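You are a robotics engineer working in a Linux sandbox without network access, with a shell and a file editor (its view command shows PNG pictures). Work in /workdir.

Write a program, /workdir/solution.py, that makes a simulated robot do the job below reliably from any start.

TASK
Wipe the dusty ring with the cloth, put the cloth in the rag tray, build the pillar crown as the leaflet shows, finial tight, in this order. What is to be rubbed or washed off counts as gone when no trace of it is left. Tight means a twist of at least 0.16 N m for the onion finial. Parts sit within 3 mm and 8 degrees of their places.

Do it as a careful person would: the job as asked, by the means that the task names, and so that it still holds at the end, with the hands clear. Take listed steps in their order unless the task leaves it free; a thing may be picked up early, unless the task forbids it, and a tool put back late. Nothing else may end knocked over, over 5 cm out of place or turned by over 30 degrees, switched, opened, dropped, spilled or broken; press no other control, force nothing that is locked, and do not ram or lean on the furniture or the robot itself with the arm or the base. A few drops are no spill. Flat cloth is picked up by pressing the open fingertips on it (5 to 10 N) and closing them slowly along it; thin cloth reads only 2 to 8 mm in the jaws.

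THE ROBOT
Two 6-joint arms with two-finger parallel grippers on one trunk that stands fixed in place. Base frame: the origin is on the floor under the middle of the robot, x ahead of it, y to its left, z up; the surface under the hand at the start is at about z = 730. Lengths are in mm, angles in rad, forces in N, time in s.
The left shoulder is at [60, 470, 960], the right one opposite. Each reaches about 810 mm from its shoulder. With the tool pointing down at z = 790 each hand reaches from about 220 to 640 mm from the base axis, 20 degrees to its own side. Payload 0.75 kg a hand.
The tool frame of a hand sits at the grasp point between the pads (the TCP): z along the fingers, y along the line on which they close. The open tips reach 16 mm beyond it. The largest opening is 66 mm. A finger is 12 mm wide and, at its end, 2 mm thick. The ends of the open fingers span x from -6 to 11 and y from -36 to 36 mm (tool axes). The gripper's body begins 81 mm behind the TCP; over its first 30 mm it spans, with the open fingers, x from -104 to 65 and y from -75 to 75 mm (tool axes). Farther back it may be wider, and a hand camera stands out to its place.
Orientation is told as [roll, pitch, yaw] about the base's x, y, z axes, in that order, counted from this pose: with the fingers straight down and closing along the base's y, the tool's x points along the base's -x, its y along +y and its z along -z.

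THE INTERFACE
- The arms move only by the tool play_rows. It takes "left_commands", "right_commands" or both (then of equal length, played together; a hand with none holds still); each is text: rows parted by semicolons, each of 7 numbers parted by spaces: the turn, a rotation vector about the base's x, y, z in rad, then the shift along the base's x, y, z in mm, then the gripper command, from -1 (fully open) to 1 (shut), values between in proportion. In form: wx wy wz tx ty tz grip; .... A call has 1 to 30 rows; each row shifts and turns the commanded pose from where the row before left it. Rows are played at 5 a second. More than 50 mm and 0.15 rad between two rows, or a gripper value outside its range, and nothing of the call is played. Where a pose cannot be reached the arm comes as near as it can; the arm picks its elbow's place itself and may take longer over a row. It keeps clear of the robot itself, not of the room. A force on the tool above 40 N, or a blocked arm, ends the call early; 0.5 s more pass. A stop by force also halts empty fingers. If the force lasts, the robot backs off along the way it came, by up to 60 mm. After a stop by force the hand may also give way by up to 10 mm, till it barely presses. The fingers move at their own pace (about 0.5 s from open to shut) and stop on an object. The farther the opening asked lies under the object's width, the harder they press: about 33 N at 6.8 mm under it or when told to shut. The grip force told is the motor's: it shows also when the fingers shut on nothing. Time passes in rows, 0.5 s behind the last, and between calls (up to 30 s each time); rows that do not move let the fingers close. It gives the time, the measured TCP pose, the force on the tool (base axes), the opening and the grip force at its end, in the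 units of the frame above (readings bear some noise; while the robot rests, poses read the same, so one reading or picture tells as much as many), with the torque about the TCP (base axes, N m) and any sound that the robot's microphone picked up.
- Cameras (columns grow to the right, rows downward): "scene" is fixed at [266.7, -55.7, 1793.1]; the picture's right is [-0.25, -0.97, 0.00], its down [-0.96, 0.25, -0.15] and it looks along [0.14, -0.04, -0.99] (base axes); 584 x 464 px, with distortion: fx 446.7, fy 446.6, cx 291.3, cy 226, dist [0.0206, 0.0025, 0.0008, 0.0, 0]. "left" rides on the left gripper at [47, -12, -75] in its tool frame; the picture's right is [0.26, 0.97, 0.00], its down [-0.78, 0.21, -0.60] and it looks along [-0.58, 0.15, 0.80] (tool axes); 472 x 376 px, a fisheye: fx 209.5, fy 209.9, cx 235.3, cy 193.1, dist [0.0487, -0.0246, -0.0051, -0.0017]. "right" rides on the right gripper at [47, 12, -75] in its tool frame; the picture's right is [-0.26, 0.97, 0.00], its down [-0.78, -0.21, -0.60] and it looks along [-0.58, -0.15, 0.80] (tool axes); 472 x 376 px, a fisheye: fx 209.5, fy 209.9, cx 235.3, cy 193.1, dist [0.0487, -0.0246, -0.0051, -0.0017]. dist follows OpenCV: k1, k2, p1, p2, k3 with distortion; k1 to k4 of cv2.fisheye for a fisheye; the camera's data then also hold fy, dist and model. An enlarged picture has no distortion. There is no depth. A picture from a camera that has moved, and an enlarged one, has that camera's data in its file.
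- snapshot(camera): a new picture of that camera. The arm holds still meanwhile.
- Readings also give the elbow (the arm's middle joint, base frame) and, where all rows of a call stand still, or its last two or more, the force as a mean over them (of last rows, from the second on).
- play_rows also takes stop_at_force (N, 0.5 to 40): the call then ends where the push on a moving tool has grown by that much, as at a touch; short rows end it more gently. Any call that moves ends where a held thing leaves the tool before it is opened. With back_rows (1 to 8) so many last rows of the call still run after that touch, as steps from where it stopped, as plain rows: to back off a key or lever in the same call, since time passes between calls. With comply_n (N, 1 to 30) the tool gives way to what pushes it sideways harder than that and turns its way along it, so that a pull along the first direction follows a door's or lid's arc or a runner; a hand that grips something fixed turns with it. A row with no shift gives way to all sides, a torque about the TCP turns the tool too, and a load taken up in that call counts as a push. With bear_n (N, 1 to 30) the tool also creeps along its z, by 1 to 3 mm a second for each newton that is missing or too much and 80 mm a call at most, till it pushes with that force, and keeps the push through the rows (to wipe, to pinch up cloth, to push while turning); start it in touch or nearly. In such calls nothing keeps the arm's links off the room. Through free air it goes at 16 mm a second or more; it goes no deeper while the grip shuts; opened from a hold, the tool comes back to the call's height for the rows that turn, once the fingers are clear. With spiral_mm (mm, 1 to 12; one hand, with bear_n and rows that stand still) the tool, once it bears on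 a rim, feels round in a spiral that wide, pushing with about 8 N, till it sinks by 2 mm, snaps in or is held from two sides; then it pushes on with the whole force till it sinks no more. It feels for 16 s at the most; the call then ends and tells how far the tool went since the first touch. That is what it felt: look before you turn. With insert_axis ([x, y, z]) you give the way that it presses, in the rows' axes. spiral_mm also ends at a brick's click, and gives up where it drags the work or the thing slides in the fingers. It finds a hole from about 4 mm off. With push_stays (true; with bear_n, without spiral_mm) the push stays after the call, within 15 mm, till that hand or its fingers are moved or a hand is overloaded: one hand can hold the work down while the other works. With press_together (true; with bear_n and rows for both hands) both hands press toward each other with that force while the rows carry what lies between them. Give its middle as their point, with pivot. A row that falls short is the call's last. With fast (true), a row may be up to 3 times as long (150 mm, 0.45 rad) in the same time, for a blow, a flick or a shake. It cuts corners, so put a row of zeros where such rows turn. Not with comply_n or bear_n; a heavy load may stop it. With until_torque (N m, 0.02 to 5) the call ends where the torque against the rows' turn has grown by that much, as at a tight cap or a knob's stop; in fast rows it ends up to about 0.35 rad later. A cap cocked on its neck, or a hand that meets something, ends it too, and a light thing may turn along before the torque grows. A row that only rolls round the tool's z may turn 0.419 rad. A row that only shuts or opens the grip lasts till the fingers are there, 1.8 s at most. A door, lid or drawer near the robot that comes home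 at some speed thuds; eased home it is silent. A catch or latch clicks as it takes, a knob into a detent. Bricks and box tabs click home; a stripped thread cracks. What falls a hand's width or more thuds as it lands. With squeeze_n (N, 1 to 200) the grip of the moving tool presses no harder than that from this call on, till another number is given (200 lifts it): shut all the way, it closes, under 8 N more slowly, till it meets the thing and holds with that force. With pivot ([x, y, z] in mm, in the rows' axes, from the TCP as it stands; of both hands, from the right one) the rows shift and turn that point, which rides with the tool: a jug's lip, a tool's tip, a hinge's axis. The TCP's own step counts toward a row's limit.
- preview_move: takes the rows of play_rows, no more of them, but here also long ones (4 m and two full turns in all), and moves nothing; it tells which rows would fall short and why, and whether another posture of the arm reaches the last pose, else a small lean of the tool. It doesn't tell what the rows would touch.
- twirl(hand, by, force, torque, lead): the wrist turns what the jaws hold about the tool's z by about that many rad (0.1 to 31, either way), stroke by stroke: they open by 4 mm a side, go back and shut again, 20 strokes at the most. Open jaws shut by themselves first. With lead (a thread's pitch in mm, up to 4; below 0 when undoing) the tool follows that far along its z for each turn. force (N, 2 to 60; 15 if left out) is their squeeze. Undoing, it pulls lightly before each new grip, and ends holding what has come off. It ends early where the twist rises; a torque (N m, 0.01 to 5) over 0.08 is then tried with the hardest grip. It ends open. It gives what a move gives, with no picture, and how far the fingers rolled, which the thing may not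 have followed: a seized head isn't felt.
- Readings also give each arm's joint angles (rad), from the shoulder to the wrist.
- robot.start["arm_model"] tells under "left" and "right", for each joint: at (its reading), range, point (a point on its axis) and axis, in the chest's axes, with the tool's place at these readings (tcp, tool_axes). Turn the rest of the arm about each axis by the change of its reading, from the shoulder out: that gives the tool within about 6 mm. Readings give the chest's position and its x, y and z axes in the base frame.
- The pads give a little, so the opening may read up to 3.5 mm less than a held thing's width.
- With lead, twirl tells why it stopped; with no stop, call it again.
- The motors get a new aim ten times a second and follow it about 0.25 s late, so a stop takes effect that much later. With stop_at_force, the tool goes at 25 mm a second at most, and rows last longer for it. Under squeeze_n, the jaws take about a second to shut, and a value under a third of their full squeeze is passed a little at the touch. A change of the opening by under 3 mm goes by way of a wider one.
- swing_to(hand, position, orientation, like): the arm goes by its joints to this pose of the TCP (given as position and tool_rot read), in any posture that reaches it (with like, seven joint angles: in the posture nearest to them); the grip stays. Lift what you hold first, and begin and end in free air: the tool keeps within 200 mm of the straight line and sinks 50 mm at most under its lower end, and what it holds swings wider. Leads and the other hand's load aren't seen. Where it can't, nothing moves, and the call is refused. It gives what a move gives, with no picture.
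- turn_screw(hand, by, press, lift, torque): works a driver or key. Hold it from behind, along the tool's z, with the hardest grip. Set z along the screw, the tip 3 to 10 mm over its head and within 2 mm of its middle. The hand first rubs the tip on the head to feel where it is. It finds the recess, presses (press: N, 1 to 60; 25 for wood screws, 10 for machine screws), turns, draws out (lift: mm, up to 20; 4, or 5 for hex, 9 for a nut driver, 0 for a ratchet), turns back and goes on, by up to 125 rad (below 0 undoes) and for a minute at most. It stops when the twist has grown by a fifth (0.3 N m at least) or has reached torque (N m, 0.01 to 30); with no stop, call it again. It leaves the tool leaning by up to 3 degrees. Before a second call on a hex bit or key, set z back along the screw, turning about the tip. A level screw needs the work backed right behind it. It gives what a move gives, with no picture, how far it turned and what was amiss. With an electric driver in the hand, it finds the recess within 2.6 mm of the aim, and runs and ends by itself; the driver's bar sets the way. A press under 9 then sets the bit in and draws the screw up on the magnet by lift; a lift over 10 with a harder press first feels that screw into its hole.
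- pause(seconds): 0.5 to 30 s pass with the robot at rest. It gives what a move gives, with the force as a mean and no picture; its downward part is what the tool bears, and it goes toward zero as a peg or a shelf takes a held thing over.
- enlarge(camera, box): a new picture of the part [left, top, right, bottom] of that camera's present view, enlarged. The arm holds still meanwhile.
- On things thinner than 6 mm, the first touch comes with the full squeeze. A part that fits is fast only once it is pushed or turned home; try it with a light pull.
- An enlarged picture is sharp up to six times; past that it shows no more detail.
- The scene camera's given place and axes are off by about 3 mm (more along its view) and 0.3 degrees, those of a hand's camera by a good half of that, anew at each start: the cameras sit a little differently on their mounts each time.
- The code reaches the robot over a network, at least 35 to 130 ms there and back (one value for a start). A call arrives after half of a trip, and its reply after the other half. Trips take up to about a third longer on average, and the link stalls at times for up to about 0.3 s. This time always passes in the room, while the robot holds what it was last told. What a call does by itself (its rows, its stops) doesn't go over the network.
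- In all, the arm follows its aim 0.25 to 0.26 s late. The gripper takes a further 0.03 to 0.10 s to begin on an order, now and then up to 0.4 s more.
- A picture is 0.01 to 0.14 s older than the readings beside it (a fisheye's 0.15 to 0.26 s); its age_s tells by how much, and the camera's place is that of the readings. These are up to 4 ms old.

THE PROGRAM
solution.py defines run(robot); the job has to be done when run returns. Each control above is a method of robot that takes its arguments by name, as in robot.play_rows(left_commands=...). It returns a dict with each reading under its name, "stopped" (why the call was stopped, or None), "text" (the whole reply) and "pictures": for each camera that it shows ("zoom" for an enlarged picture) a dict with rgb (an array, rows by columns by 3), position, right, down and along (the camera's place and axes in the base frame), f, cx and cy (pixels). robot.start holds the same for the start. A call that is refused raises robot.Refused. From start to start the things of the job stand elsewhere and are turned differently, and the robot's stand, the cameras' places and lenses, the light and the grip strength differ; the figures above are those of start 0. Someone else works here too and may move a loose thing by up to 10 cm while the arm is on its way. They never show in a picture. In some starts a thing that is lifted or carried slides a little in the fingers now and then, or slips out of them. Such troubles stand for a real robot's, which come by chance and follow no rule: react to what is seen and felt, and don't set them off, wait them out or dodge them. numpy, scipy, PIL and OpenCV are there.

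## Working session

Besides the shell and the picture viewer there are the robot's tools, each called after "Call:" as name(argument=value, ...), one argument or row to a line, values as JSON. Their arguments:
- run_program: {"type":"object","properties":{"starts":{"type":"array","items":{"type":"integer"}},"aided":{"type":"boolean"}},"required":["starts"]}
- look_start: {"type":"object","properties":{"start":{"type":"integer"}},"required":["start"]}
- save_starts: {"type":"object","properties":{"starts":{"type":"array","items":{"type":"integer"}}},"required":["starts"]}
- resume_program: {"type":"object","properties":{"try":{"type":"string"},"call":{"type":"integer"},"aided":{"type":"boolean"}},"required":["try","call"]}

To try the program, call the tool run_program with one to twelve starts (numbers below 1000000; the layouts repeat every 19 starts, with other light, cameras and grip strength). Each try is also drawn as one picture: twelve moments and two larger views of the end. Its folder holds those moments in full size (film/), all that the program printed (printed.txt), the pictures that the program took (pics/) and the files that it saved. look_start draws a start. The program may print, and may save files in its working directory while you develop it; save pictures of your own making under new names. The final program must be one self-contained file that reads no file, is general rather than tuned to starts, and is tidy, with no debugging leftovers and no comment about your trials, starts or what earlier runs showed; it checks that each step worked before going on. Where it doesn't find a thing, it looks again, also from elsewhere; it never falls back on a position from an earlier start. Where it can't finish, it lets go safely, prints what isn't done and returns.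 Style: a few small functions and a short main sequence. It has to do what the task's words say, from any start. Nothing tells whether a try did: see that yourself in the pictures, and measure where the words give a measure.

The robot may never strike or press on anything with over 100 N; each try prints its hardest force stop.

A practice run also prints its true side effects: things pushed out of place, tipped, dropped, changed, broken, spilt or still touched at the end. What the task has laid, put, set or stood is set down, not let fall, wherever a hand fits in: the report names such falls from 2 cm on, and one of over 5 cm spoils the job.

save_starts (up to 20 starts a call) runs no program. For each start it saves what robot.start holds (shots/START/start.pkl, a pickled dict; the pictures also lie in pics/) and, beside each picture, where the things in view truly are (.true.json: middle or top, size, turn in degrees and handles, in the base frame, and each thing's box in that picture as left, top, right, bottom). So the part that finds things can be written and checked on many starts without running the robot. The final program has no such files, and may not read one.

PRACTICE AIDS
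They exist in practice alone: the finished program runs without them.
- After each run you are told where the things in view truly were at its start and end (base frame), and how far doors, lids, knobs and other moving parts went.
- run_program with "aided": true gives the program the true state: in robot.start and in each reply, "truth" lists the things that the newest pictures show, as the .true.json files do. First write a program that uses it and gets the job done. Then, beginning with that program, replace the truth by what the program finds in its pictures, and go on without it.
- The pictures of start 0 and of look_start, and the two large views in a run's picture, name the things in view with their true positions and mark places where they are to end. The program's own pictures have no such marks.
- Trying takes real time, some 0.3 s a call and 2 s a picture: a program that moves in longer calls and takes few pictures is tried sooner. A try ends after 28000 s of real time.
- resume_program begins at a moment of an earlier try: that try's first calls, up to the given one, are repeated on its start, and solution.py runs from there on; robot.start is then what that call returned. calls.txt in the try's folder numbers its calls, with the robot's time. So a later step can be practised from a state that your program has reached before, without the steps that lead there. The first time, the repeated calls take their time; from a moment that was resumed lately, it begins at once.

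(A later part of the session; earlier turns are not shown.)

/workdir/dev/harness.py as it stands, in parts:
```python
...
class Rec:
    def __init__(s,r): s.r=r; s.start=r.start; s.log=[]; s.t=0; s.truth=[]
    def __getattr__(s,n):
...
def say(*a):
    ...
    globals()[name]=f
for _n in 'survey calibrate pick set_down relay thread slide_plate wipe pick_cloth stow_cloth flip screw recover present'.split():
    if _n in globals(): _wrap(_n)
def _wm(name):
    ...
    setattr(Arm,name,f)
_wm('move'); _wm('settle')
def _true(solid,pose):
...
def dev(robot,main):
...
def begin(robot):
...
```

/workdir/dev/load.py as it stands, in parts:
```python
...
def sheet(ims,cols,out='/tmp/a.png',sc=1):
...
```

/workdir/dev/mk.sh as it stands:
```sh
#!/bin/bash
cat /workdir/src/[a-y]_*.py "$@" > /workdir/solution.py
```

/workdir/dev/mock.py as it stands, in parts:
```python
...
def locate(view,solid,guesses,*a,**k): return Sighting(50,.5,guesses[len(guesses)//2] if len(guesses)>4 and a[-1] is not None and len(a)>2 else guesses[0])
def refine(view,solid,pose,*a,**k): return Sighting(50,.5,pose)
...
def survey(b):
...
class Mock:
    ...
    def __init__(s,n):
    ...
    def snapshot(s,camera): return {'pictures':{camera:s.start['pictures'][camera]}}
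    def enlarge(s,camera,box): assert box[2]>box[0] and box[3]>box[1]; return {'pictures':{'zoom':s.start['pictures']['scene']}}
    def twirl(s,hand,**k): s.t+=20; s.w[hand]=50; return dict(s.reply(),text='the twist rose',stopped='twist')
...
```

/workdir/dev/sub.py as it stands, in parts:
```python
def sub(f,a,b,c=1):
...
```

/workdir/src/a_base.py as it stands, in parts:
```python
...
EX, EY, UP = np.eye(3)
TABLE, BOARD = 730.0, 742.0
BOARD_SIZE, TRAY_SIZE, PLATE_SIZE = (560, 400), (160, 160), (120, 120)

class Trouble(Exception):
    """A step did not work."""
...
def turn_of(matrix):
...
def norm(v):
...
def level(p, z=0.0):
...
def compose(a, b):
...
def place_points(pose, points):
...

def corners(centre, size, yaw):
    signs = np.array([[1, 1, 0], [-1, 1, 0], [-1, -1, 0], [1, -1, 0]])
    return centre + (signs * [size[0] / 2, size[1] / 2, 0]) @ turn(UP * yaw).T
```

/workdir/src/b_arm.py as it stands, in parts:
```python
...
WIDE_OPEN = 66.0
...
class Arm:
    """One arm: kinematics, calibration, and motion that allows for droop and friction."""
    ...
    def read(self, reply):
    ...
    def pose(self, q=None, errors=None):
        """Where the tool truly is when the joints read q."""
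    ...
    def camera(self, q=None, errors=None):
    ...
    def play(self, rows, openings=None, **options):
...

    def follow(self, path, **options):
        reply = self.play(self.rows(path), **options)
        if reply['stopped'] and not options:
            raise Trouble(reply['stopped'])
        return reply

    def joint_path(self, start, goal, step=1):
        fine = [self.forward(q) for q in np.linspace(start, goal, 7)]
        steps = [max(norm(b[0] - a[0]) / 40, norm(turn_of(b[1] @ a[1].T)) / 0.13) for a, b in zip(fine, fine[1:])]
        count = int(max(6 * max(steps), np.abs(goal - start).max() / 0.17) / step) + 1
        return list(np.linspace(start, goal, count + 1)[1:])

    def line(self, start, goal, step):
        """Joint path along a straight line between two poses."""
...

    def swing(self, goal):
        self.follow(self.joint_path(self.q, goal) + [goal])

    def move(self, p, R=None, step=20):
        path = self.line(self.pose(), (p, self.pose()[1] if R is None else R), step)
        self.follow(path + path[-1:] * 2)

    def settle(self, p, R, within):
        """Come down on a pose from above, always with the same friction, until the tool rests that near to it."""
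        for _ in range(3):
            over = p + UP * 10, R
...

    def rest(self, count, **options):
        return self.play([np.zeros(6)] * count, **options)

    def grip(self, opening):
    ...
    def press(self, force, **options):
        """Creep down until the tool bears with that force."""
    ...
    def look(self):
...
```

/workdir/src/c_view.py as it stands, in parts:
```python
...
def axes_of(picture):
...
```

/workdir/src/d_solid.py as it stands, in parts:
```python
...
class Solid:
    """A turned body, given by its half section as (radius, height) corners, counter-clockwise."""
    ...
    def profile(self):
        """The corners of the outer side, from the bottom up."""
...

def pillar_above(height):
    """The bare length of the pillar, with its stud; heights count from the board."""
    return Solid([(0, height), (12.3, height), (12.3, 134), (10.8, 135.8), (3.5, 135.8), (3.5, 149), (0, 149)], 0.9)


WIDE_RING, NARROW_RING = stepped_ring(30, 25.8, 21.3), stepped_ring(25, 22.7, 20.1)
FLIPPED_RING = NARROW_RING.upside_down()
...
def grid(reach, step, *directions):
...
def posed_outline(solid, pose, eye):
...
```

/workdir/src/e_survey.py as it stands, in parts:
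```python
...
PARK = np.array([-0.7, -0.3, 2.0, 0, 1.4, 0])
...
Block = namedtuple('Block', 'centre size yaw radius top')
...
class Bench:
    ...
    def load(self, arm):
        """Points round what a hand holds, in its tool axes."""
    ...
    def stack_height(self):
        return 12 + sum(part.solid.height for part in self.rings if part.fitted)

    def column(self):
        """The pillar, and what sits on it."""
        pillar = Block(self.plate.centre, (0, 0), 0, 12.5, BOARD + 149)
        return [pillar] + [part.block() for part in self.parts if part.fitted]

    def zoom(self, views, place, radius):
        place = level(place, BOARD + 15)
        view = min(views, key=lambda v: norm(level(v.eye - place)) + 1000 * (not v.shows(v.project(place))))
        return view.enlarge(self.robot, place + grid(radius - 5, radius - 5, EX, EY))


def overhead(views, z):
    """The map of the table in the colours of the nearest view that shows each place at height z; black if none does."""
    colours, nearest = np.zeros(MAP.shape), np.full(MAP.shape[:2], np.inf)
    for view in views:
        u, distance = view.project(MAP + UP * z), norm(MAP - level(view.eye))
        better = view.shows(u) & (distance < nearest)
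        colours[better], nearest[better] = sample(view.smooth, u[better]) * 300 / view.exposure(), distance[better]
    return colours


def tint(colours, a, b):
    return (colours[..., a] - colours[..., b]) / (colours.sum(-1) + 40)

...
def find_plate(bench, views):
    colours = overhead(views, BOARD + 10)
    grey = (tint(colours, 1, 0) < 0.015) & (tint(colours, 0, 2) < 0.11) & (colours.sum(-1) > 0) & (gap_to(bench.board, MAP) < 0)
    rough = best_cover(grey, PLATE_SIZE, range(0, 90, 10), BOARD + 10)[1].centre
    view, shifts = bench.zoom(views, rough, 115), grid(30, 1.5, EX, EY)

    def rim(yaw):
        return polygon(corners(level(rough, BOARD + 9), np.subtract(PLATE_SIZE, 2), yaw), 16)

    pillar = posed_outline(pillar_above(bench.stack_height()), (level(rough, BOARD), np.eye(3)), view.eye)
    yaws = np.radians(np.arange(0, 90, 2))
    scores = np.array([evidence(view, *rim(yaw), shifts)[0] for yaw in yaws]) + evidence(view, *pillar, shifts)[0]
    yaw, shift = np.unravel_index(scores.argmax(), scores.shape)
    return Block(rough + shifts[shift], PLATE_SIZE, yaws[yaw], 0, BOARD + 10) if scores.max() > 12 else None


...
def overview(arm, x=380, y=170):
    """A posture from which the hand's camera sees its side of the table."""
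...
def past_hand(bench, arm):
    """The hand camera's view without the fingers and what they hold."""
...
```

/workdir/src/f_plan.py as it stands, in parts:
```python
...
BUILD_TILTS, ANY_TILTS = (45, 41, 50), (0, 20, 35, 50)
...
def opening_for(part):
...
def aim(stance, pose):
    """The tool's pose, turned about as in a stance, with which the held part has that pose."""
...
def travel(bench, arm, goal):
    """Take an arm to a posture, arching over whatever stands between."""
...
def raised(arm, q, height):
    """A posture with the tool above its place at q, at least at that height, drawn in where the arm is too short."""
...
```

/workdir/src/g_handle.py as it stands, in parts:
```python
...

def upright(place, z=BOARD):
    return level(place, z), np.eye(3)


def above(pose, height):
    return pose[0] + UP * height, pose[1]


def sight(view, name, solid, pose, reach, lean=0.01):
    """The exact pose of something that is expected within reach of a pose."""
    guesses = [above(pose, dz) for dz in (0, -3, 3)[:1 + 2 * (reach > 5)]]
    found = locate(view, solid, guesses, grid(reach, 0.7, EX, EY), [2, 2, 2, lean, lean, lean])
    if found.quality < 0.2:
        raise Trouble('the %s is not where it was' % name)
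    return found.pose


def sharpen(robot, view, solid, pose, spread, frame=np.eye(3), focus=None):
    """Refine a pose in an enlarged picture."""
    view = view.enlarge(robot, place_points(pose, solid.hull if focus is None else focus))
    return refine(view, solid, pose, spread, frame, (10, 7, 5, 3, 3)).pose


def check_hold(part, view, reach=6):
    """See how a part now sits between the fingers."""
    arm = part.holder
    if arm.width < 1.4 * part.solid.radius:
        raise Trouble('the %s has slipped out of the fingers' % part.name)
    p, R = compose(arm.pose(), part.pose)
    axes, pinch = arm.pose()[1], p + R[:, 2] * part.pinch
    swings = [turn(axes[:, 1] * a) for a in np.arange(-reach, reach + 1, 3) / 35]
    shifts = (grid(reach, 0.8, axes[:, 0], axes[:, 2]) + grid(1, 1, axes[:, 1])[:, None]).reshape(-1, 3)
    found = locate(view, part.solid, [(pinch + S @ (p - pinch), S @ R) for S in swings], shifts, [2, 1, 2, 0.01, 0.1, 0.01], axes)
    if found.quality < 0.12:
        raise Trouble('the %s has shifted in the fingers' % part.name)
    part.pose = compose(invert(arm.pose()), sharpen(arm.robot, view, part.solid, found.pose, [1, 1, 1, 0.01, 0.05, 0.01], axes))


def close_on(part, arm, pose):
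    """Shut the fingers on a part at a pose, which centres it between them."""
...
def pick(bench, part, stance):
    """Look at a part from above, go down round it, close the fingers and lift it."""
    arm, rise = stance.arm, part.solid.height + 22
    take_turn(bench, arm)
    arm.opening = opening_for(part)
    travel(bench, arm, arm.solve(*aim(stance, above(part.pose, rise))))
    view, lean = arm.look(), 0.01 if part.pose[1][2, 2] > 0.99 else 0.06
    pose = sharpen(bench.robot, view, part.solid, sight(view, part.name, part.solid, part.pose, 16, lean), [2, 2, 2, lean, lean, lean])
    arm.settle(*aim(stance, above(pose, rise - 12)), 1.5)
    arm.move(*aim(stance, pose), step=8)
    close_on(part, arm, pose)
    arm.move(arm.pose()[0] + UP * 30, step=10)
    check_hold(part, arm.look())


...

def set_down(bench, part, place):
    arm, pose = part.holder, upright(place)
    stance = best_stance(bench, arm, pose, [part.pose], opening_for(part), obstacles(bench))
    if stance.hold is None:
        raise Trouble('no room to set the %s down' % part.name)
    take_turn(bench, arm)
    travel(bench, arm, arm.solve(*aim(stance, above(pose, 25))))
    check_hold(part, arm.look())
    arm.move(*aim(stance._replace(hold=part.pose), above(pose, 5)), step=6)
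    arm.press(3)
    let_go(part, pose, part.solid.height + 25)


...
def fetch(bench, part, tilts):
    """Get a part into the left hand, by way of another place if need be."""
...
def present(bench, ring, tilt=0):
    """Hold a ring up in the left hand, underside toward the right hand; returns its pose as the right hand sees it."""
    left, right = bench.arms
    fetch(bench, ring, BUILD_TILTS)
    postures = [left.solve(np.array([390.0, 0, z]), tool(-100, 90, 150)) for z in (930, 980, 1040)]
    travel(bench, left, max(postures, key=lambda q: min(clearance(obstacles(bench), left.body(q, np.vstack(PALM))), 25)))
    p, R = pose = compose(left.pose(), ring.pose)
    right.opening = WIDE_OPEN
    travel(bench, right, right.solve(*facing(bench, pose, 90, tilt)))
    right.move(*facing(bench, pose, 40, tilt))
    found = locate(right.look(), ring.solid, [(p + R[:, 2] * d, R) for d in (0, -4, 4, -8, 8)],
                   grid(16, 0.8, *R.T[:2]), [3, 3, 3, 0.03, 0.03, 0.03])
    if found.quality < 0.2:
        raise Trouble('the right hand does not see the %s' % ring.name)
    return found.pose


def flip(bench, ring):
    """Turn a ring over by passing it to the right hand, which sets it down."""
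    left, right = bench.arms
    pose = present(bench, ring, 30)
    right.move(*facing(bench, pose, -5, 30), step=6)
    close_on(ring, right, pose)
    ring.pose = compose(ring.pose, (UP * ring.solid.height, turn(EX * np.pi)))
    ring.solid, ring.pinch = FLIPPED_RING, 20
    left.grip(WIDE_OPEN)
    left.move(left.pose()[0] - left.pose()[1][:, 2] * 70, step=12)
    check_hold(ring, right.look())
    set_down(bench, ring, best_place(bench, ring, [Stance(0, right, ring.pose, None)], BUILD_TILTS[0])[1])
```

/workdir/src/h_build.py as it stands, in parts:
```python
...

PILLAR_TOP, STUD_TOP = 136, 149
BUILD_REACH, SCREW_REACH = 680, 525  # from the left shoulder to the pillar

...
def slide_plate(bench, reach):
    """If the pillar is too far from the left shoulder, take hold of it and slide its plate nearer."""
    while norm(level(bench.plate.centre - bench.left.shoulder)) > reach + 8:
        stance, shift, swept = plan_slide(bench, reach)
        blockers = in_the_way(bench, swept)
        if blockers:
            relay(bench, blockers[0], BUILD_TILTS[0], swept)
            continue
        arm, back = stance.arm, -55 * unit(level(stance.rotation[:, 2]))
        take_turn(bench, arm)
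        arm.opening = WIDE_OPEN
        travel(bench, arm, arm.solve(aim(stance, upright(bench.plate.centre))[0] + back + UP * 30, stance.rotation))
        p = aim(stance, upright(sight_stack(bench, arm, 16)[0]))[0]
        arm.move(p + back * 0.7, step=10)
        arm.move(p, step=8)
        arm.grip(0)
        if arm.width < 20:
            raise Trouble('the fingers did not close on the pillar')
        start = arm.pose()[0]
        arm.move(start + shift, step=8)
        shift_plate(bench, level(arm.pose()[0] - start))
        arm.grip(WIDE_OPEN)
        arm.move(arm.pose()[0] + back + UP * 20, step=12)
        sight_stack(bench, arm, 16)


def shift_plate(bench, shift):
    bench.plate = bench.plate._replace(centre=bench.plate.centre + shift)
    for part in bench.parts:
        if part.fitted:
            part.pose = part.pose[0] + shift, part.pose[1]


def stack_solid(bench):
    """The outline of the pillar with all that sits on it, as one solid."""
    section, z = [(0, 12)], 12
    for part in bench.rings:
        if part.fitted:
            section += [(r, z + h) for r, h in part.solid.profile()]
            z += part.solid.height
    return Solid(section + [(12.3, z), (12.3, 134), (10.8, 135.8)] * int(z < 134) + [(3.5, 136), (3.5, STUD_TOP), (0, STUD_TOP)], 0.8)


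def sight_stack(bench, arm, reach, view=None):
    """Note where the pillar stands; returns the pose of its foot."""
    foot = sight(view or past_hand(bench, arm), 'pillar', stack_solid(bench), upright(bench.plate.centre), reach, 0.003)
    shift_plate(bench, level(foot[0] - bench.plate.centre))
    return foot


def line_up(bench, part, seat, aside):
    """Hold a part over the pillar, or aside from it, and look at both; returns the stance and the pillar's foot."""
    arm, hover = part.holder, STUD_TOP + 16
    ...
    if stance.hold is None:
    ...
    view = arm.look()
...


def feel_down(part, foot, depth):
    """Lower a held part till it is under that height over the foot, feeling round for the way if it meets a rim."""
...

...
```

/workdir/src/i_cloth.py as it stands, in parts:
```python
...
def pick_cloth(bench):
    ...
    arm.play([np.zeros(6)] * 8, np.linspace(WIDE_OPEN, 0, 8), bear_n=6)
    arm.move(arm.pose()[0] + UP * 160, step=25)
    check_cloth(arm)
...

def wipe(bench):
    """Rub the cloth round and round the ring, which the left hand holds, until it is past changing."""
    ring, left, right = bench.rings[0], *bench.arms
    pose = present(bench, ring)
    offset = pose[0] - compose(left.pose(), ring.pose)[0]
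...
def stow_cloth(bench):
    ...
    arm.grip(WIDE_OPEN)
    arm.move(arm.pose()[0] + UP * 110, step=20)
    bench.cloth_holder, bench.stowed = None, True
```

View /tmp/a.png

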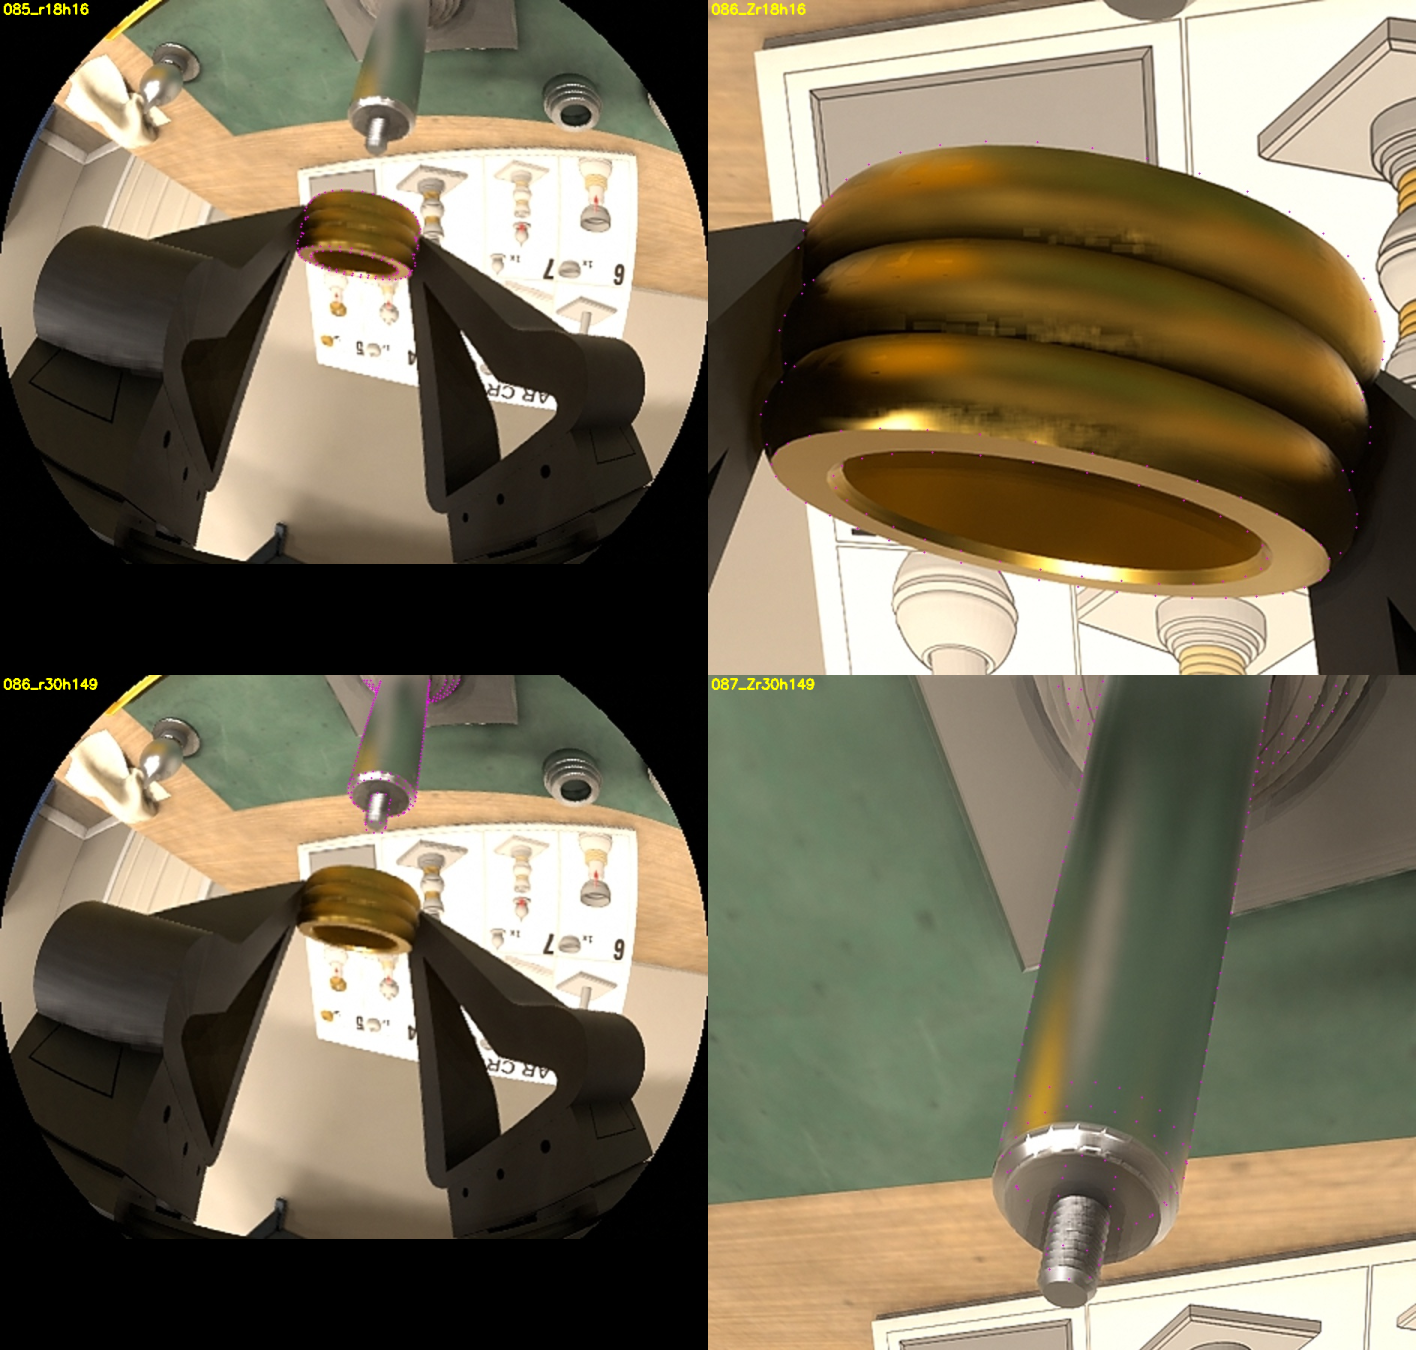

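```bash
cd /workdir && cat > /tmp/t.py <<'E'
exec(open('dev/load.py').read())
st,log=pickle.load(open('runs/032_start3/rec.pkl','rb'))
for i in (84,85,86):
    n,k,o=log[i]; p=list(o['pictures'].values())[0]; print(n,k,{a:b for a,b in p.items() if a!='rgb'},p['rgb'].shape)
print([t for t in log[84][2]['truth'] if 'plate' in t['name'] or 'band' in t['name']])
a=cv2.imread('runs/032_start3/ov_087_Zr30h149.jpg'); b=cv2.imread('runs/032_start3/ov_086_r30h149.jpg')
sheet([cv2.resize(a[500:880,330:730],None,fx=1.6,fy=1.6),cv2.resize(b[80:230,420:580],None,fx=4,fy=4)],2)
E
python3 /tmp/t.py
```

```text
snapshot {'camera': 'left'} {'position': array([441.4,  16.5, 949.7]), 'right': array([ 0.26,  0.94, -0.24]), 'down': array([0.27, 0.17, 0.95]), 'along': array([ 0.93, -0.31, -0.21]), 'f': 209.5, 'cx': 235.3, 'cy': 193.1, 'fy': 209.9, 'dist': array([ 0.05, -0.02, -0.01, -0.  ]), 'model': 'fisheye', 'age_s': 0.222} (376, 472, 3)
enlarge {'camera': 'left', 'box': [192, 121, 284, 190]} {'position': array([441.5,  16.5, 949.4]), 'right': array([ 0.26,  0.94, -0.24]), 'down': array([0.27, 0.17, 0.95]), 'along': array([ 0.93, -0.31, -0.2 ]), 'f': 1022.6, 'cx': 221.7, 'cy': 428.4, 'age_s': 0.229} (472, 472, 3)
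enlarge {'camera': 'left', 'box': [179, 10, 308, 131]} {'position': array([441.3,  16.5, 948.8]), 'right': array([ 0.26,  0.94, -0.24]), 'down': array([0.27, 0.16, 0.95]), 'along': array([ 0.93, -0.31, -0.21]), 'f': 513.7, 'cx': 205.3, 'cy': 627.9, 'age_s': 0.209} (472, 472, 3)
[{'name': 'pillar plate', 'centre': [522.0, -22.0, 816.0], 'size': [120.0, 120.0, 149.0], 'yaw': 93.0, 'tilt': 0, 'foot_top_z': [742.0, 891.0]}, {'name': 'brass band', 'centre': [313.0, 121.0, 750.0], 'size': [36.0, 36.0, 16.0], 'yaw': 9.0, 'tilt': 0, 'foot_top_z': [742.0, 758.0]}, {'name': 'brass band', 'centre': [523.0, -22.0, 918.0], 'size': [36.0, 36.0, 16.0], 'yaw': 20.0, 'tilt': 1, 'foot_top_z': [910.0, 927.0]}]
```

View /tmp/a.png

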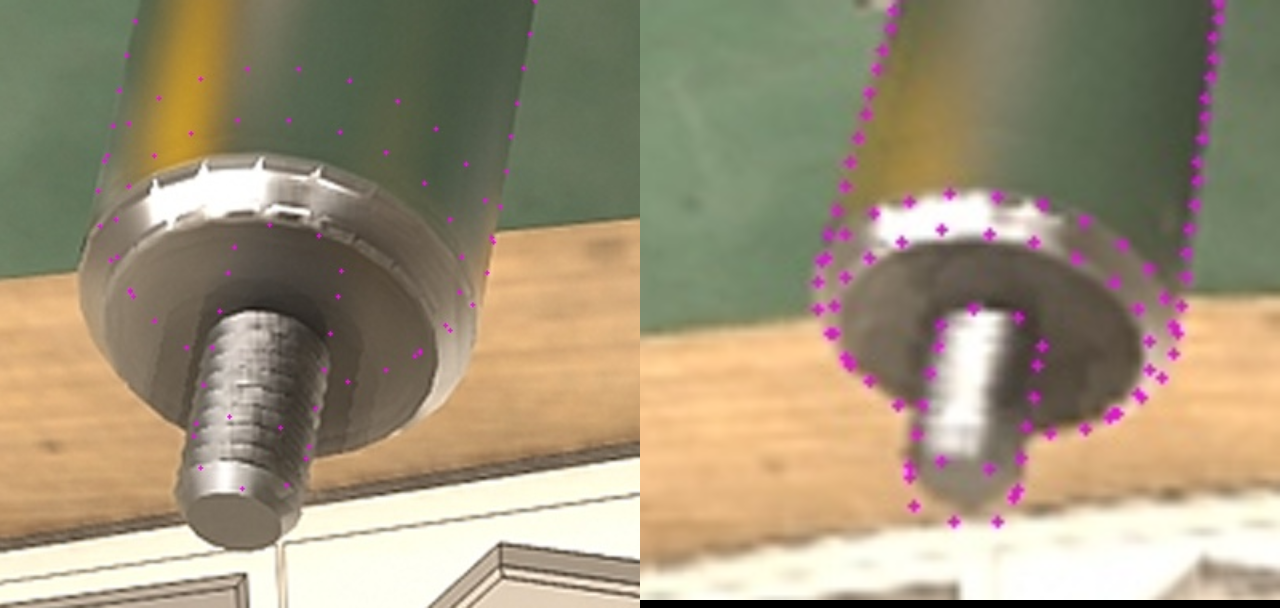

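```bash
cd /workdir && cat > /tmp/t.py <<'E'
exec(open('dev/load.py').read())
for d in ['032_start3','032_start4']:
  st,log=pickle.load(open(f'runs/{d}/rec.pkl','rb'))
  class F: start=st
  A={s:Arm(F,s) for s in('left','right')}; last=None
  for i,(n,k,o) in enumerate(log):
    if n=='play_rows':
        for a in A.values(): a.read(o)
        last=k
    elif k['camera']!='scene' and (i>40 or n=='snapshot'):
        p=list(o['pictures'].values())[0]; e,R=A[k['camera']].camera()
        rows=np.array([r.split() for r in [v for kk,v in last.items() if 'commands' in kk][0].split(';')],float)
        print(d[4:],i+1,n[:4],k['camera'][0],p['position']-e,np.degrees(turn_of(axes_of(p)@R.T)),'last rows',norm(rows[-3:,3:6]).round())
E
python3 /tmp/t.py
```

```text
start3 3 snap l [ 0.05 -0.45 -0.33] [-0.16 -0.13  0.13] last rows [15. 14.  0.]
start3 5 snap l [-0.    0.41 -0.19] [-0.01  0.    0.03] last rows [1. 1. 0.]
start3 7 snap l [ 0.58  0.4  -0.82] [-0.1  -0.03 -0.06] last rows [17. 18.  0.]
start3 9 snap l [ 0.95 -0.81 -0.05] [ 0.12 -0.1   0.  ] last rows [5. 5. 0.]
start3 11 snap l [ 0.43 -0.68 -0.1 ] [ 0.11 -0.05  0.04] last rows [24. 27.  0.]
start3 13 snap l [ 0.13  0.37 -0.25] [-0.04  0.07  0.09] last rows [6. 6. 0.]
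start3 16 snap r [-0.42  0.19 -0.16] [ 0.12 -0.01  0.09] last rows [19. 18.  0.]
start3 18 snap r [-0.4  -0.11  0.04] [ 0.02  0.   -0.04] last rows [1. 1. 0.]
start3 20 snap r [0.03 0.06 0.32] [-0.09 -0.05  0.08] last rows [17. 18.  0.]
start3 22 snap r [-0.14  0.35  0.42] [ 0.05 -0.12 -0.03] last rows [5. 5. 0.]
start3 24 snap r [-0.23  0.44 -0.22] [ 0.17 -0.14 -0.01] last rows [25. 27.  0.]
start3 26 snap r [ 0.05 -0.31  0.62] [ 0.05 -0.08 -0.13] last rows [6. 6. 0.]
start3 30 snap l [-0.03  0.34 -0.16] [-0.12 -0.    0.02] last rows [40. 40.  0.]
start3 31 snap r [-0.06  0.05  0.18] [ 0.04 -0.06 -0.08] last rows [40. 40.  0.]
start3 44 snap r [-0.09 -0.1  -1.02] [0.02 0.   0.1 ] last rows [22. 33. 33.]
start3 51 snap r [-0.1  -0.07 -0.06] [0.08 0.01 0.03] last rows [12.  0.  0.]
start3 56 snap l [-0.18  0.23 -2.02] [ 0.01 -0.01  0.03] last rows [41. 34.]
start3 57 enla l [-0.08 -0.07 -2.32] [-0.01 -0.04 -0.02] last rows [41. 34.]
start3 62 snap l [-0.19  0.48 -0.58] [ 0.03  0.02 -0.03] last rows [7. 0. 0.]
start3 63 enla l [-0.19  0.58 -0.38] [ 0.03  0.02 -0.03] last rows [7. 0. 0.]
start3 65 snap l [-0.05  0.48 -1.57] [ 0.06 -0.06 -0.12] last rows [37. 38. 40.]
start3 66 enla l [-0.05  0.48 -1.87] [ 0.08 -0.08 -0.16] last rows [37. 38. 40.]
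start3 67 enla l [-0.15  0.68 -2.27] [ 0.09 -0.06 -0.14] last rows [37. 38. 40.]
start3 76 snap l [-0.77 -0.34 -1.34] [ 0.06 -0.05 -0.12] last rows [33. 34. 34.]
start3 77 enla l [-0.77 -0.24 -1.54] [ 0.08 -0.05 -0.14] last rows [33. 34. 34.]
start3 82 snap l [-0.41 -0.5  -0.81] [-0.09 -0.02  0.05] last rows [7. 0. 0.]
start3 83 enla l [-0.41 -0.5  -0.71] [-0.09 -0.02  0.06] last rows [7. 0. 0.]
start3 85 snap l [ 0.23  0.46 -1.38] [-0.03  0.02  0.03] last rows [15. 15. 40.]
start3 86 enla l [ 0.33  0.46 -1.68] [-0.04 -0.01  0.01] last rows [15. 15. 40.]
start3 87 enla l [ 0.13  0.46 -2.28] [ 0.03  0.03 -0.01] last rows [15. 15. 40.]
start4 3 snap l [-0.91 -0.32 -0.57] [-0.07 -0.01  0.06] last rows [3. 3. 0.]
start4 5 snap l [ 0.36 -0.13 -0.51] [ 0.1   0.01 -0.08] last rows [1. 1. 0.]
start4 7 snap l [ 0.33  0.16 -0.88] [-0.03 -0.13  0.08] last rows [17. 18.  0.]
start4 9 snap l [-0.05 -1.1   0.03] [-0.15  0.02  0.05] last rows [5. 5. 0.]
start4 11 snap l [-0.59 -1.27 -0.25] [ 0.   -0.01 -0.06] last rows [25. 27.  0.]
start4 13 snap l [ 0.26 -0.16 -0.09] [-0.   -0.08 -0.  ] last rows [6. 6. 0.]
start4 16 snap r [0.44 0.19 0.04] [ 0.04  0.04 -0.02] last rows [19. 19.  0.]
start4 18 snap r [ 0.07  0.33 -0.13] [ 0.01  0.03 -0.04] last rows [1. 1. 0.]
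start4 20 snap r [ 0.13  0.67 -0.23] [-0.06  0.06 -0.01] last rows [17. 18.  0.]
start4 22 snap r [-0.27  0.12 -0.33] [-0.04 -0.03 -0.05] last rows [5. 5. 0.]
start4 24 snap r [ 0.11  0.22 -0.46] [ 0.03 -0.06 -0.02] last rows [25. 27.  0.]
start4 26 snap r [ 0.17  0.53 -0.64] [-0.03  0.02 -0.12] last rows [6. 6. 0.]
start4 30 snap l [ 0.08 -0.01 -0.12] [-0.02 -0.05 -0.09] last rows [38. 39.  0.]
start4 31 snap r [ 0.47  0.49 -0.51] [ 0.02 -0.02  0.01] last rows [38. 39.  0.]
start4 43 snap l [ 0.95 -0.73 -0.56] [-0.17 -0.16  0.  ] last rows [13. 13. 12.]
start4 44 enla l [ 0.75 -0.43 -1.56] [-0.2  -0.09 -0.04] last rows [13. 13. 12.]
start4 49 snap l [ 0.67 -0.49 -0.21] [-0.1  -0.05  0.11] last rows [8. 0. 0.]
start4 50 enla l [ 0.57 -0.39 -0.11] [-0.1  -0.03  0.11] last rows [8. 0. 0.]
start4 55 snap r [-0.05  0.64 -0.29] [-0.02  0.08  0.  ] last rows [16.  0.  0.]
start4 63 snap l [-0.56  0.07 -0.7 ] [-0.06 -0.16 -0.02] last rows [30. 30. 30.]
start4 64 enla l [-0.56  0.17 -0.2 ] [-0.08 -0.19 -0.02] last rows [30. 30. 30.]
start4 65 enla l [-0.56  0.17 -0.2 ] [-0.08 -0.19 -0.02] last rows [30. 30. 30.]
start4 70 snap l [-0.16  0.34 -0.78] [-0.07 -0.14  0.07] last rows [0.]
start4 71 enla l [-0.06  0.44 -0.38] [-0.11 -0.16  0.09] last rows [0.]
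start4 72 enla l [-0.06  0.44 -0.38] [-0.11 -0.17  0.09] last rows [0.]
start4 77 snap l [-0.36  0.21 -0.62] [-0.07 -0.1   0.04] last rows [0.]
start4 78 enla l [-0.26  0.31 -0.32] [-0.1  -0.13  0.06] last rows [0.]
start4 79 enla l [-0.26  0.31 -0.22] [-0.1  -0.13  0.07] last rows [0.]
start4 84 snap l [-0.25  0.3  -0.61] [-0.09 -0.12  0.06] last rows [0.]
start4 85 enla l [-0.05  0.4  -0.21] [-0.13 -0.15  0.09] last rows [0.]
start4 86 enla l [-0.05  0.5  -0.21] [-0.13 -0.15  0.09] last rows [0.]
start4 94 snap l [ 0.58 -0.13 -1.01] [-0.12 -0.12  0.02] last rows [31. 31. 41.]
start4 95 enla l [ 0.48 -0.13 -1.51] [-0.16 -0.1   0.05] last rows [31. 31. 41.]
start4 96 enla l [ 0.28 -0.23 -1.81] [-0.14 -0.07  0.07] last rows [31. 31. 41.]
```

```bash
cd /workdir && cat dev/sub.py
cat > /tmp/e.py <<'E'
exec(open('/workdir/dev/sub.py').read())
import re,os
os.chdir('/workdir/src')
def cut(f,a,b,new=''):
    s=open(f).read(); i=s.index(a); j=s.index(b,i) if b else len(s); open(f,'w').write(s[:i]+new+s[j:])
cut('b_arm.py','    def follow(self','    def joint_path','''    def follow(self, path):
        """Go along a joint path and come to rest."""
        stopped = self.play(self.rows(path + path[-1:] * 3))['stopped']
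        if stopped:
            raise Trouble(stopped)

''')
cut('b_arm.py','    def swing(self','    def rest(','''    def swing(self, goal):
        self.follow(self.joint_path(self.q, goal))

    def move(self, p, R=None, step=20):
        self.follow(self.line(self.pose(), (p, self.pose()[1] if R is None else R), step))

    def shift(self, by, step=12):
        self.move(self.pose()[0] + by, step=step)

''')
cut('d_solid.py','def pillar_above','WIDE_RING, NARROW')
cut('e_survey.py','    def column(self)','    def zoom(','''    def column(self):
        """The pillar, and what sits on it."""
        blocks, top = [Block(self.plate.centre, (0, 0), 0, 12.5, BOARD + STUD_TOP)], BOARD + COLLAR
        for part in self.parts:
            if part.fitted:
                top += part.solid.height
                blocks.append(blocks[0]._replace(radius=part.solid.radius, top=top))
        return blocks

    def stack(self):
        """The outline of the pillar with the rings that sit on it, as one solid whose heights count from the board."""
        section, z = [(0, COLLAR)], COLLAR
        for part in self.rings:
            if part.fitted:
                section += [(r, z + h) for r, h in part.solid.profile()]
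                z += part.solid.height
        bare = [(12.4, z), (12.4, PILLAR_TOP - 2), (10.6, PILLAR_TOP)] if z < PILLAR_TOP else []
        return Solid(section + bare + [(3.7, PILLAR_TOP), (3.7, STUD_TOP - 1.5), (2.6, STUD_TOP), (0, STUD_TOP)], 0.8)

    def move_plate(self, place):
        self.plate = self.plate._replace(centre=level(place))

''')
sub('e_survey.py','return 12 + sum(','return COLLAR + sum(')
sub('e_survey.py',"posed_outline(pillar_above(bench.stack_height()), (level(rough, BOARD), np.eye(3)), view.eye)","posed_outline(bench.stack(), upright(rough), view.eye)")
sub('a_base.py',"BOARD_SIZE, TRAY_SIZE","COLLAR, PILLAR_TOP, STUD_TOP = 12, 136, 149  # heights over the board\nBOARD_SIZE, TRAY_SIZE")
sub('a_base.py',"def corners(",'''def upright(place, z=BOARD):
    return level(place, z), np.eye(3)


def above(pose, height):
    return pose[0] + UP * height, pose[1]


def corners(''')
cut('g_handle.py','def upright','def sight(')
cut('g_handle.py','def sight(','def check_hold','''def sharpen(robot, view, solid, pose, spread, frame=np.eye(3), focus=None):
    """Refine a pose in an enlarged picture."""
    view = view.enlarge(robot, place_points(pose, solid.hull if focus is None else focus))
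    return refine(view, solid, pose, spread, frame, (10, 7, 5, 3, 3)).pose


def sight(view, name, solid, pose, reach, lean=0.01):
    """The exact pose of something that is expected within reach of a pose."""
    guesses = [above(pose, dz) for dz in (0, -3, 3)[:1 + 2 * (reach > 5)]]
    found = locate(view, solid, guesses, grid(reach, 0.7, EX, EY), [2, 2, 2, lean, lean, lean])
    if found.quality < 0.2:
        raise Trouble('the %s is not where it was' % name)
    return found.pose


''')
cut('g_handle.py','    view, lean = arm.look(), 0.01','def set_down','''    lean = 0.01 if part.pose[1][2, 2] > 0.99 else 0.06
    for reach, height in ((16, rise - 12), (4, 0)):
        view = arm.look()
        part.pose = sight(view, part.name, part.solid, part.pose, reach, lean)
        if not height:
            part.pose = sharpen(bench.robot, view, part.solid, part.pose, [2, 2, 2, lean, lean, lean])
        arm.move(*aim(stance, above(part.pose, height)), step=7)
    close_on(part, arm, part.pose)
    arm.shift(UP * 30)
    check_hold(part, arm.look())


def let_go(part, pose, rise):
    arm = part.holder
    arm.grip(opening_for(part))
    part.pose, part.holder = pose, None
    arm.shift(UP * rise)


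''')
sub('g_handle.py',"left.move(left.pose()[0] - left.pose()[1][:, 2] * 70, step=12)","left.shift(-left.pose()[1][:, 2] * 70)")
sub('h_build.py',"PILLAR_TOP, STUD_TOP = 136, 149\n","")
sub('h_build.py',"shift_plate(bench, level(arm.pose()[0] - start))","bench.move_plate(bench.plate.centre + arm.pose()[0] - start)")
sub('h_build.py',"arm.move(start + shift, step=8)","arm.shift(shift, 8)")
sub('h_build.py',"arm.move(arm.pose()[0] + back + UP * 20, step=12)","arm.shift(back + UP * 20)")
cut('h_build.py','def shift_plate','def line_up','''def sight_stack(bench, arm, reach, view=None):
    """Note where the pillar stands; returns the pose of its foot."""
    foot = sight(view or past_hand(bench, arm), 'pillar', bench.stack(), upright(bench.plate.centre), reach, 0.003)
    bench.move_plate(foot[0])
    return foot


''')
sub('h_build.py',"stack_solid(bench)","bench.stack()")
cut('h_build.py','def feel_down',None,'''def height_over(part, foot):
    return compose(part.holder.pose(), part.pose)[0][2] - foot[0][2]


def feel_down(part, stance, foot, entry, depth):
    """Lower a held part to where its hole begins and on by depth, feeling round for the way if it meets a rim."""
    arm = part.holder
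    for height in (18, 11, 4):
        arm.move(*aim(stance, above(foot, entry + height)), step=4)
    arm.press(5)
    if height_over(part, foot) > entry - depth:
        arm.press(6, spiral_mm=4)
        arm.press(11)
    if height_over(part, foot) > entry - depth:
        raise Trouble('the %s does not go on' % part.name)


def thread(bench, ring):
    """Lower the held ring over the pillar to its seat."""
    arm, seat = ring.holder, bench.stack_height()
    stance, foot = line_up(bench, ring, seat, 0)
    feel_down(ring, stance, foot, PILLAR_TOP - ring.solid.bore, 9)
    if height_over(ring, foot) > seat + 12:
        arm.shift(UP * (seat + 8 - height_over(ring, foot)), 8)
    arm.press(7)
    say('seat', height_over(ring, foot) - seat)
    if height_over(ring, foot) > seat + 8:
        raise Trouble('the %s sticks on the pillar' % ring.name)
    ring.fitted = True
    let_go(ring, None, ring.solid.height + 20)


def fit(bench, ring):
    """Put the next ring on the pillar; the bright one goes on wide side up."""
    if ring.solid is NARROW_RING:
        flip(bench, ring)
    fetch(bench, ring, BUILD_TILTS)
    thread(bench, ring)


def screw(bench, finial):
    """Set the finial on the stud and screw it tight."""
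    arm = bench.left
    slide_plate(bench, SCREW_REACH)
    fetch(bench, finial, [0])
    stance, foot = line_up(bench, finial, PILLAR_TOP, 48)
    for height in (18, 11, 4):
        arm.move(*aim(stance, above(foot, STUD_TOP + height)), step=4)
    arm.press(5)
    say('height', height_over(finial, foot))
    bench.robot.snapshot(camera='left')
    for _ in range(4):
        reply = arm.read(bench.robot.twirl(hand=arm.side, by=12, torque=0.22, lead=1.25))
        say('height', height_over(finial, foot))
        bench.robot.snapshot(camera='left')
        if reply['stopped']:
            break
    finial.fitted = True
    let_go(finial, None, 60)


''')
sub('i_cloth.py',"arm.move(arm.pose()[0] + UP * 160, step=25)","arm.shift(UP * 160, 25)")
sub('i_cloth.py',"arm.move(arm.pose()[0] + UP * 110, step=20)","arm.shift(UP * 110, 20)")
sub('i_cloth.py',"def wipe(bench):","def wipe(bench, ring):")
sub('i_cloth.py',"    ring, left, right = bench.rings[0], *bench.arms\n","    left, right = bench.arms\n")
open('j_main.py','w').write('''# ---------------------------------------------------------------- the job

def get_clear(bench):
    """Note what has slipped out of the fingers, and take both hands up out of the way."""
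    left, right = bench.arms
    for part in bench.parts:
        if part.holder and part.holder.width < 1.4 * part.solid.radius:
            part.holder = part.pose = None
    for arm in (right, left):
        if not bench.load(arm):
            arm.grip(WIDE_OPEN)
        if norm(left.pose()[0] - right.pose()[0]) < 120:
            arm.shift(-arm.pose()[1][:, 2] * 70)
        if arm.pose()[0][2] < 940:
            arm.move(*arm.pose(raised(arm, arm.q, 940)), step=12)
        travel(bench, arm, overview(arm))


def recover(bench):
    get_clear(bench)
    survey(bench)


def persist(bench, step, *things):
    """Try a step until it works, taking stock anew after each failure."""
    for attempt in range(5):
        try:
            if attempt:
                recover(bench)
            return step(bench, *things)
        except (Trouble, bench.robot.Refused) as trouble:
            reason = trouble
    raise Trouble(reason)


''')
E
python3 /tmp/e.py && cat > dev/z6.py <<'E'
def main(robot):
    b=begin(robot)
    persist(b,slide_plate,BUILD_REACH)
    for part in b.rings:
        if not part.fitted: persist(b,fit,part)
    persist(b,screw,b.finial)
    travel(b,b.left,PARK)
def run(robot): dev(robot,main)
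E
python3 - <<'E'
exec(open('/workdir/dev/sub.py').read())
sub('/workdir/dev/harness.py',"_wm('move'); _wm('settle')","_wm('move')")
sub('/workdir/dev/harness.py',"def __init__(s,r): s.r=r;","def __init__(s,r): s.r=r; s.Refused=r.Refused;")
sub('/workdir/dev/harness.py',"flip screw recover present","flip screw recover present fit")
E
dev/mk.sh dev/harness.py dev/z6.py && timeout 500 python3 dev/mock.py 3 4
```

```text
def sub(f,a,b,c=1):
    f='/workdir/'+f; s=open(f).read(); assert a in s,(f,a); open(f,'w').write(s.replace(a,b,c))Traceback (most recent call last):
  File "/tmp/e.py", line 47, in <module>
    sub('e_survey.py','return 12 + sum(','return COLLAR + sum(')
    ~~~^^^^^^^^^^^^^^^^^^^^^^^^^^^^^^^^^^^^^^^^^^^^^^^^^^^^^^^^^
  File "<string>", line 2, in sub
FileNotFoundError: [Errno 2] No such file or directory: '/workdir/e_survey.py'
Traceback (most recent call last):
  File "<stdin>", line 2, in <module>
  File "<string>", line 2, in sub
FileNotFoundError: [Errno 2] No such file or directory: '/workdir//workdir/dev/harness.py'
Traceback (most recent call last):
  File "/workdir/dev/mock.py", line 67, in <module>
    G={'STUBS':STUBS,'M':M}; t0=time.time(); exec(compile(src,'/workdir/solution.py','exec'),G); G['_overlay']=lambda *a:0
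                                             ~~~~^^^^^^^^^^^^^^^^^^^^^^^^^^^^^^^^^^^^^^^^^^^^^^
  File "/workdir/solution.py", line 1358, in <module>
    def _true(solid,pose):
                 ^^^^^^^^^
  File "/workdir/solution.py", line 1354, in _wm
    def f(self,p,*a,**k):
      ^^^^^^^^^^^^^^^^^
AttributeError: type object 'Arm' has no attribute 'settle'
```

```bash
cd /workdir && cat > dev/sub.py <<'E'
import os
def _p(f): return next(p for p in (f if f[0]=='/' else '/workdir/'+f,'/workdir/src/'+f,'/workdir/dev/'+f) if os.path.exists(p))
def sub(f,a,b,c=1):
    f=_p(f); s=open(f).read(); assert a in s,(f,a); open(f,'w').write(s.replace(a,b,c))
def cut(f,a,b,new=''):
    f=_p(f); s=open(f).read(); i=s.index(a); j=s.index(b,i) if b else len(s); open(f,'w').write(s[:i]+new+s[j:])
E
python3 - <<'E'
s=open('/tmp/e.py').read()
s="exec(open('/workdir/dev/sub.py').read())\nos.chdir('/workdir/src')\n"+s[s.index("sub('e_survey.py','return 12 + sum("):]
exec(s)
sub('harness.py',"_wm('move'); _wm('settle')","_wm('move')")
sub('harness.py',"def __init__(s,r): s.r=r;","def __init__(s,r): s.r=r; s.Refused=r.Refused;")
sub('harness.py',"flip screw recover present","flip screw recover present fit")
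E
dev/mk.sh dev/harness.py dev/z6.py && timeout 500 python3 dev/mock.py 3 4
```

```text
CRASH TypeError("screw() missing 1 required positional argument: 'finial'")
3 t 335 calls 196 cpu 40 relays 1 low {}
Traceback (most recent call last):
  File "/workdir/solution.py", line 1418, in dev
    except Trouble as e: print('TROUBLE',e)
         ^^^^^^^^^^^
  File "/workdir/solution.py", line 1439, in main
    travel(b,b.left,PARK)
    
  File "/workdir/solution.py", line 1389, in f
    except Trouble as e: say('TROUBLE',e); raise
                ^^^^^^^^^
TypeError: screw() missing 1 required positional argument: 'finial'

 196   335 end; real 40 s

CRASH TypeError("wipe() missing 1 required positional argument: 'ring'")
4 t 19 calls 5 cpu 0 relays 0 low {}
Traceback (most recent call last):
  File "/workdir/solution.py", line 1418, in dev
    except Trouble as e: print('TROUBLE',e)
         ^^^^^^^^^^^
  File "/workdir/solution.py", line 1434, in main
    for part in b.rings:
    
  File "/workdir/solution.py", line 1389, in f
    except Trouble as e: say('TROUBLE',e); raise
                ^^^^^^^^^
TypeError: wipe() missing 1 required positional argument: 'ring'

   5    19 end; real 0 s
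```

```bash
cd /workdir && cat > dev/z6.py <<'E'
def main(robot):
    b=begin(robot)
    persist(b,slide_plate,BUILD_REACH)
    for part in b.rings:
        if not part.fitted: persist(b,fit,part)
    persist(b,screw,b.finial)
    travel(b,b.left,PARK)
def run(robot): dev(robot,main)
E
dev/mk.sh dev/harness.py dev/z6.py && timeout 500 python3 dev/mock.py 3
```

```text
3 t 376 calls 210 cpu 43 relays 1 low {}
```

Call:
run_program(
  starts=[3,4,14],
  aided=true,
)

```text
start 3: the program ran to its end; ended at 497 s after 231 calls; force stops 0; side effects: crown vase is still touched; picture: runs/033_start3/film.png
truly, at the start (base frame, mm): cloth middle [552.0, -411.0, 741.0]; dusty ring middle [417.0, -51.0, 754.0], turned -76.0 degrees; rag tray top [383.0, -180.0, 746.0], turned -90.0 degrees; pillar plate middle [598.0, -131.0, 816.0], turned 94.0 degrees; brass band middle [313.0, 121.0, 750.0], turned 9.0 degrees; ribbed globe middle [578.0, 172.0, 764.0], turned -170.0 degrees; brass band middle [446.0, 130.0, 750.0], turned 90.0 degrees; bright ring middle [625.0, 90.0, 754.0], turned 78.0 degrees; onion finial middle [532.0, -245.0, 775.0], turned -16.0 degrees; rag tray middle [383.0, -180.0, 754.0], turned -90.0 degrees
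truly, at the end (base frame, mm): cloth middle [552.0, -411.0, 741.0]; dusty ring middle [548.0, -34.0, 766.0], turned -87.0 degrees; rag tray top [383.0, -180.0, 746.0], turned -90.0 degrees; pillar plate middle [548.0, -34.0, 816.0], turned 93.0 degrees; brass band middle [313.0, 121.0, 750.0], turned 9.0 degrees; ribbed globe middle [549.0, -36.0, 954.0], turned 132.0 degrees; brass band middle [548.0, -34.0, 786.0], turned 27.0 degrees; bright ring middle [625.0, 90.0, 754.0], turned 78.0 degrees; onion finial middle [532.0, -245.0, 775.0], turned -17.0 degrees; green job board middle [463.0, 10.0, 736.0], turned -90.0 degrees; rag tray middle [383.0, -180.0, 754.0], turned -90.0 degrees; leaflet middle [823.0, -9.0, 863.0], turned -81.0 degrees
TROUBLE the globe has shifted in the fingers

start 4: the program ran to its end; ended at 674 s after 301 calls; force stops 0; side effects: none; picture: runs/033_start4/film.png
truly, at the start (base frame, mm): cloth middle [502.0, -311.0, 741.0]; dusty ring middle [431.0, 264.0, 754.0], turned -17.0 degrees; rag tray top [333.0, -80.0, 746.0], turned -90.0 degrees; pillar plate middle [503.0, 80.0, 816.0], turned -90.0 degrees; brass band middle [400.0, 136.0, 750.0], turned 57.0 degrees; ribbed globe middle [327.0, 145.0, 764.0], turned -154.0 degrees; brass band middle [561.0, 302.0, 750.0], turned 165.0 degrees; bright ring middle [347.0, 318.0, 754.0], turned -165.0 degrees; onion finial middle [563.0, -113.0, 775.0], turned -12.0 degrees; rag tray middle [333.0, -80.0, 754.0], turned -90.0 degrees; green job board middle [413.0, 110.0, 736.0], turned -90.0 degrees
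truly, at the end (base frame, mm): cloth middle [502.0, -311.0, 741.0]; dusty ring middle [424.0, 117.0, 766.0], turned -66.0 degrees; rag tray top [333.0, -80.0, 746.0], turned -90.0 degrees; pillar plate middle [424.0, 117.0, 816.0], turned -91.0 degrees; brass band middle [424.0, 116.0, 786.0], turned -165.0 degrees; ribbed globe middle [423.0, 117.0, 816.0], turned 145.0 degrees; brass band middle [423.0, 117.0, 846.0], turned 112.0 degrees; bright ring middle [423.0, 117.0, 866.0], turned 65.0 degrees; onion finial middle [424.0, 117.0, 919.0], turned -125.0 degrees

start 14: the program ran to its end; ended at 547 s after 233 calls; force stops 0; side effects: none; picture: runs/033_start14/film.png
truly, at the start (base frame, mm): cloth middle [502.0, -261.0, 741.0]; dusty ring middle [470.0, 262.0, 754.0], turned 160.0 degrees; rag tray top [333.0, -30.0, 746.0], turned -90.0 degrees; pillar plate middle [473.0, 144.0, 816.0], turned 83.0 degrees; brass band middle [333.0, 110.0, 750.0], turned -20.0 degrees; ribbed globe middle [447.0, 425.0, 764.0], turned 32.0 degrees; brass band middle [342.0, 305.0, 750.0], turned -70.0 degrees; bright ring middle [549.0, 397.0, 754.0], turned 154.0 degrees; onion finial middle [592.0, 229.0, 775.0], turned -90.0 degrees; rag tray middle [333.0, -30.0, 754.0], turned -90.0 degrees; green job board middle [413.0, 160.0, 736.0], turned -90.0 degrees
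truly, at the end (base frame, mm): cloth middle [502.0, -261.0, 741.0]; dusty ring middle [475.0, 143.0, 766.0], turned -60.0 degrees; rag tray top [333.0, -30.0, 746.0], turned -90.0 degrees; pillar plate middle [474.0, 144.0, 816.0], turned 82.0 degrees; ribbed globe middle [474.0, 143.0, 816.0], turned 43.0 degrees; bright ring middle [474.0, 144.0, 866.0], turned -45.0 degrees; onion finial middle [474.0, 144.0, 920.0], turned 30.0 degrees
```

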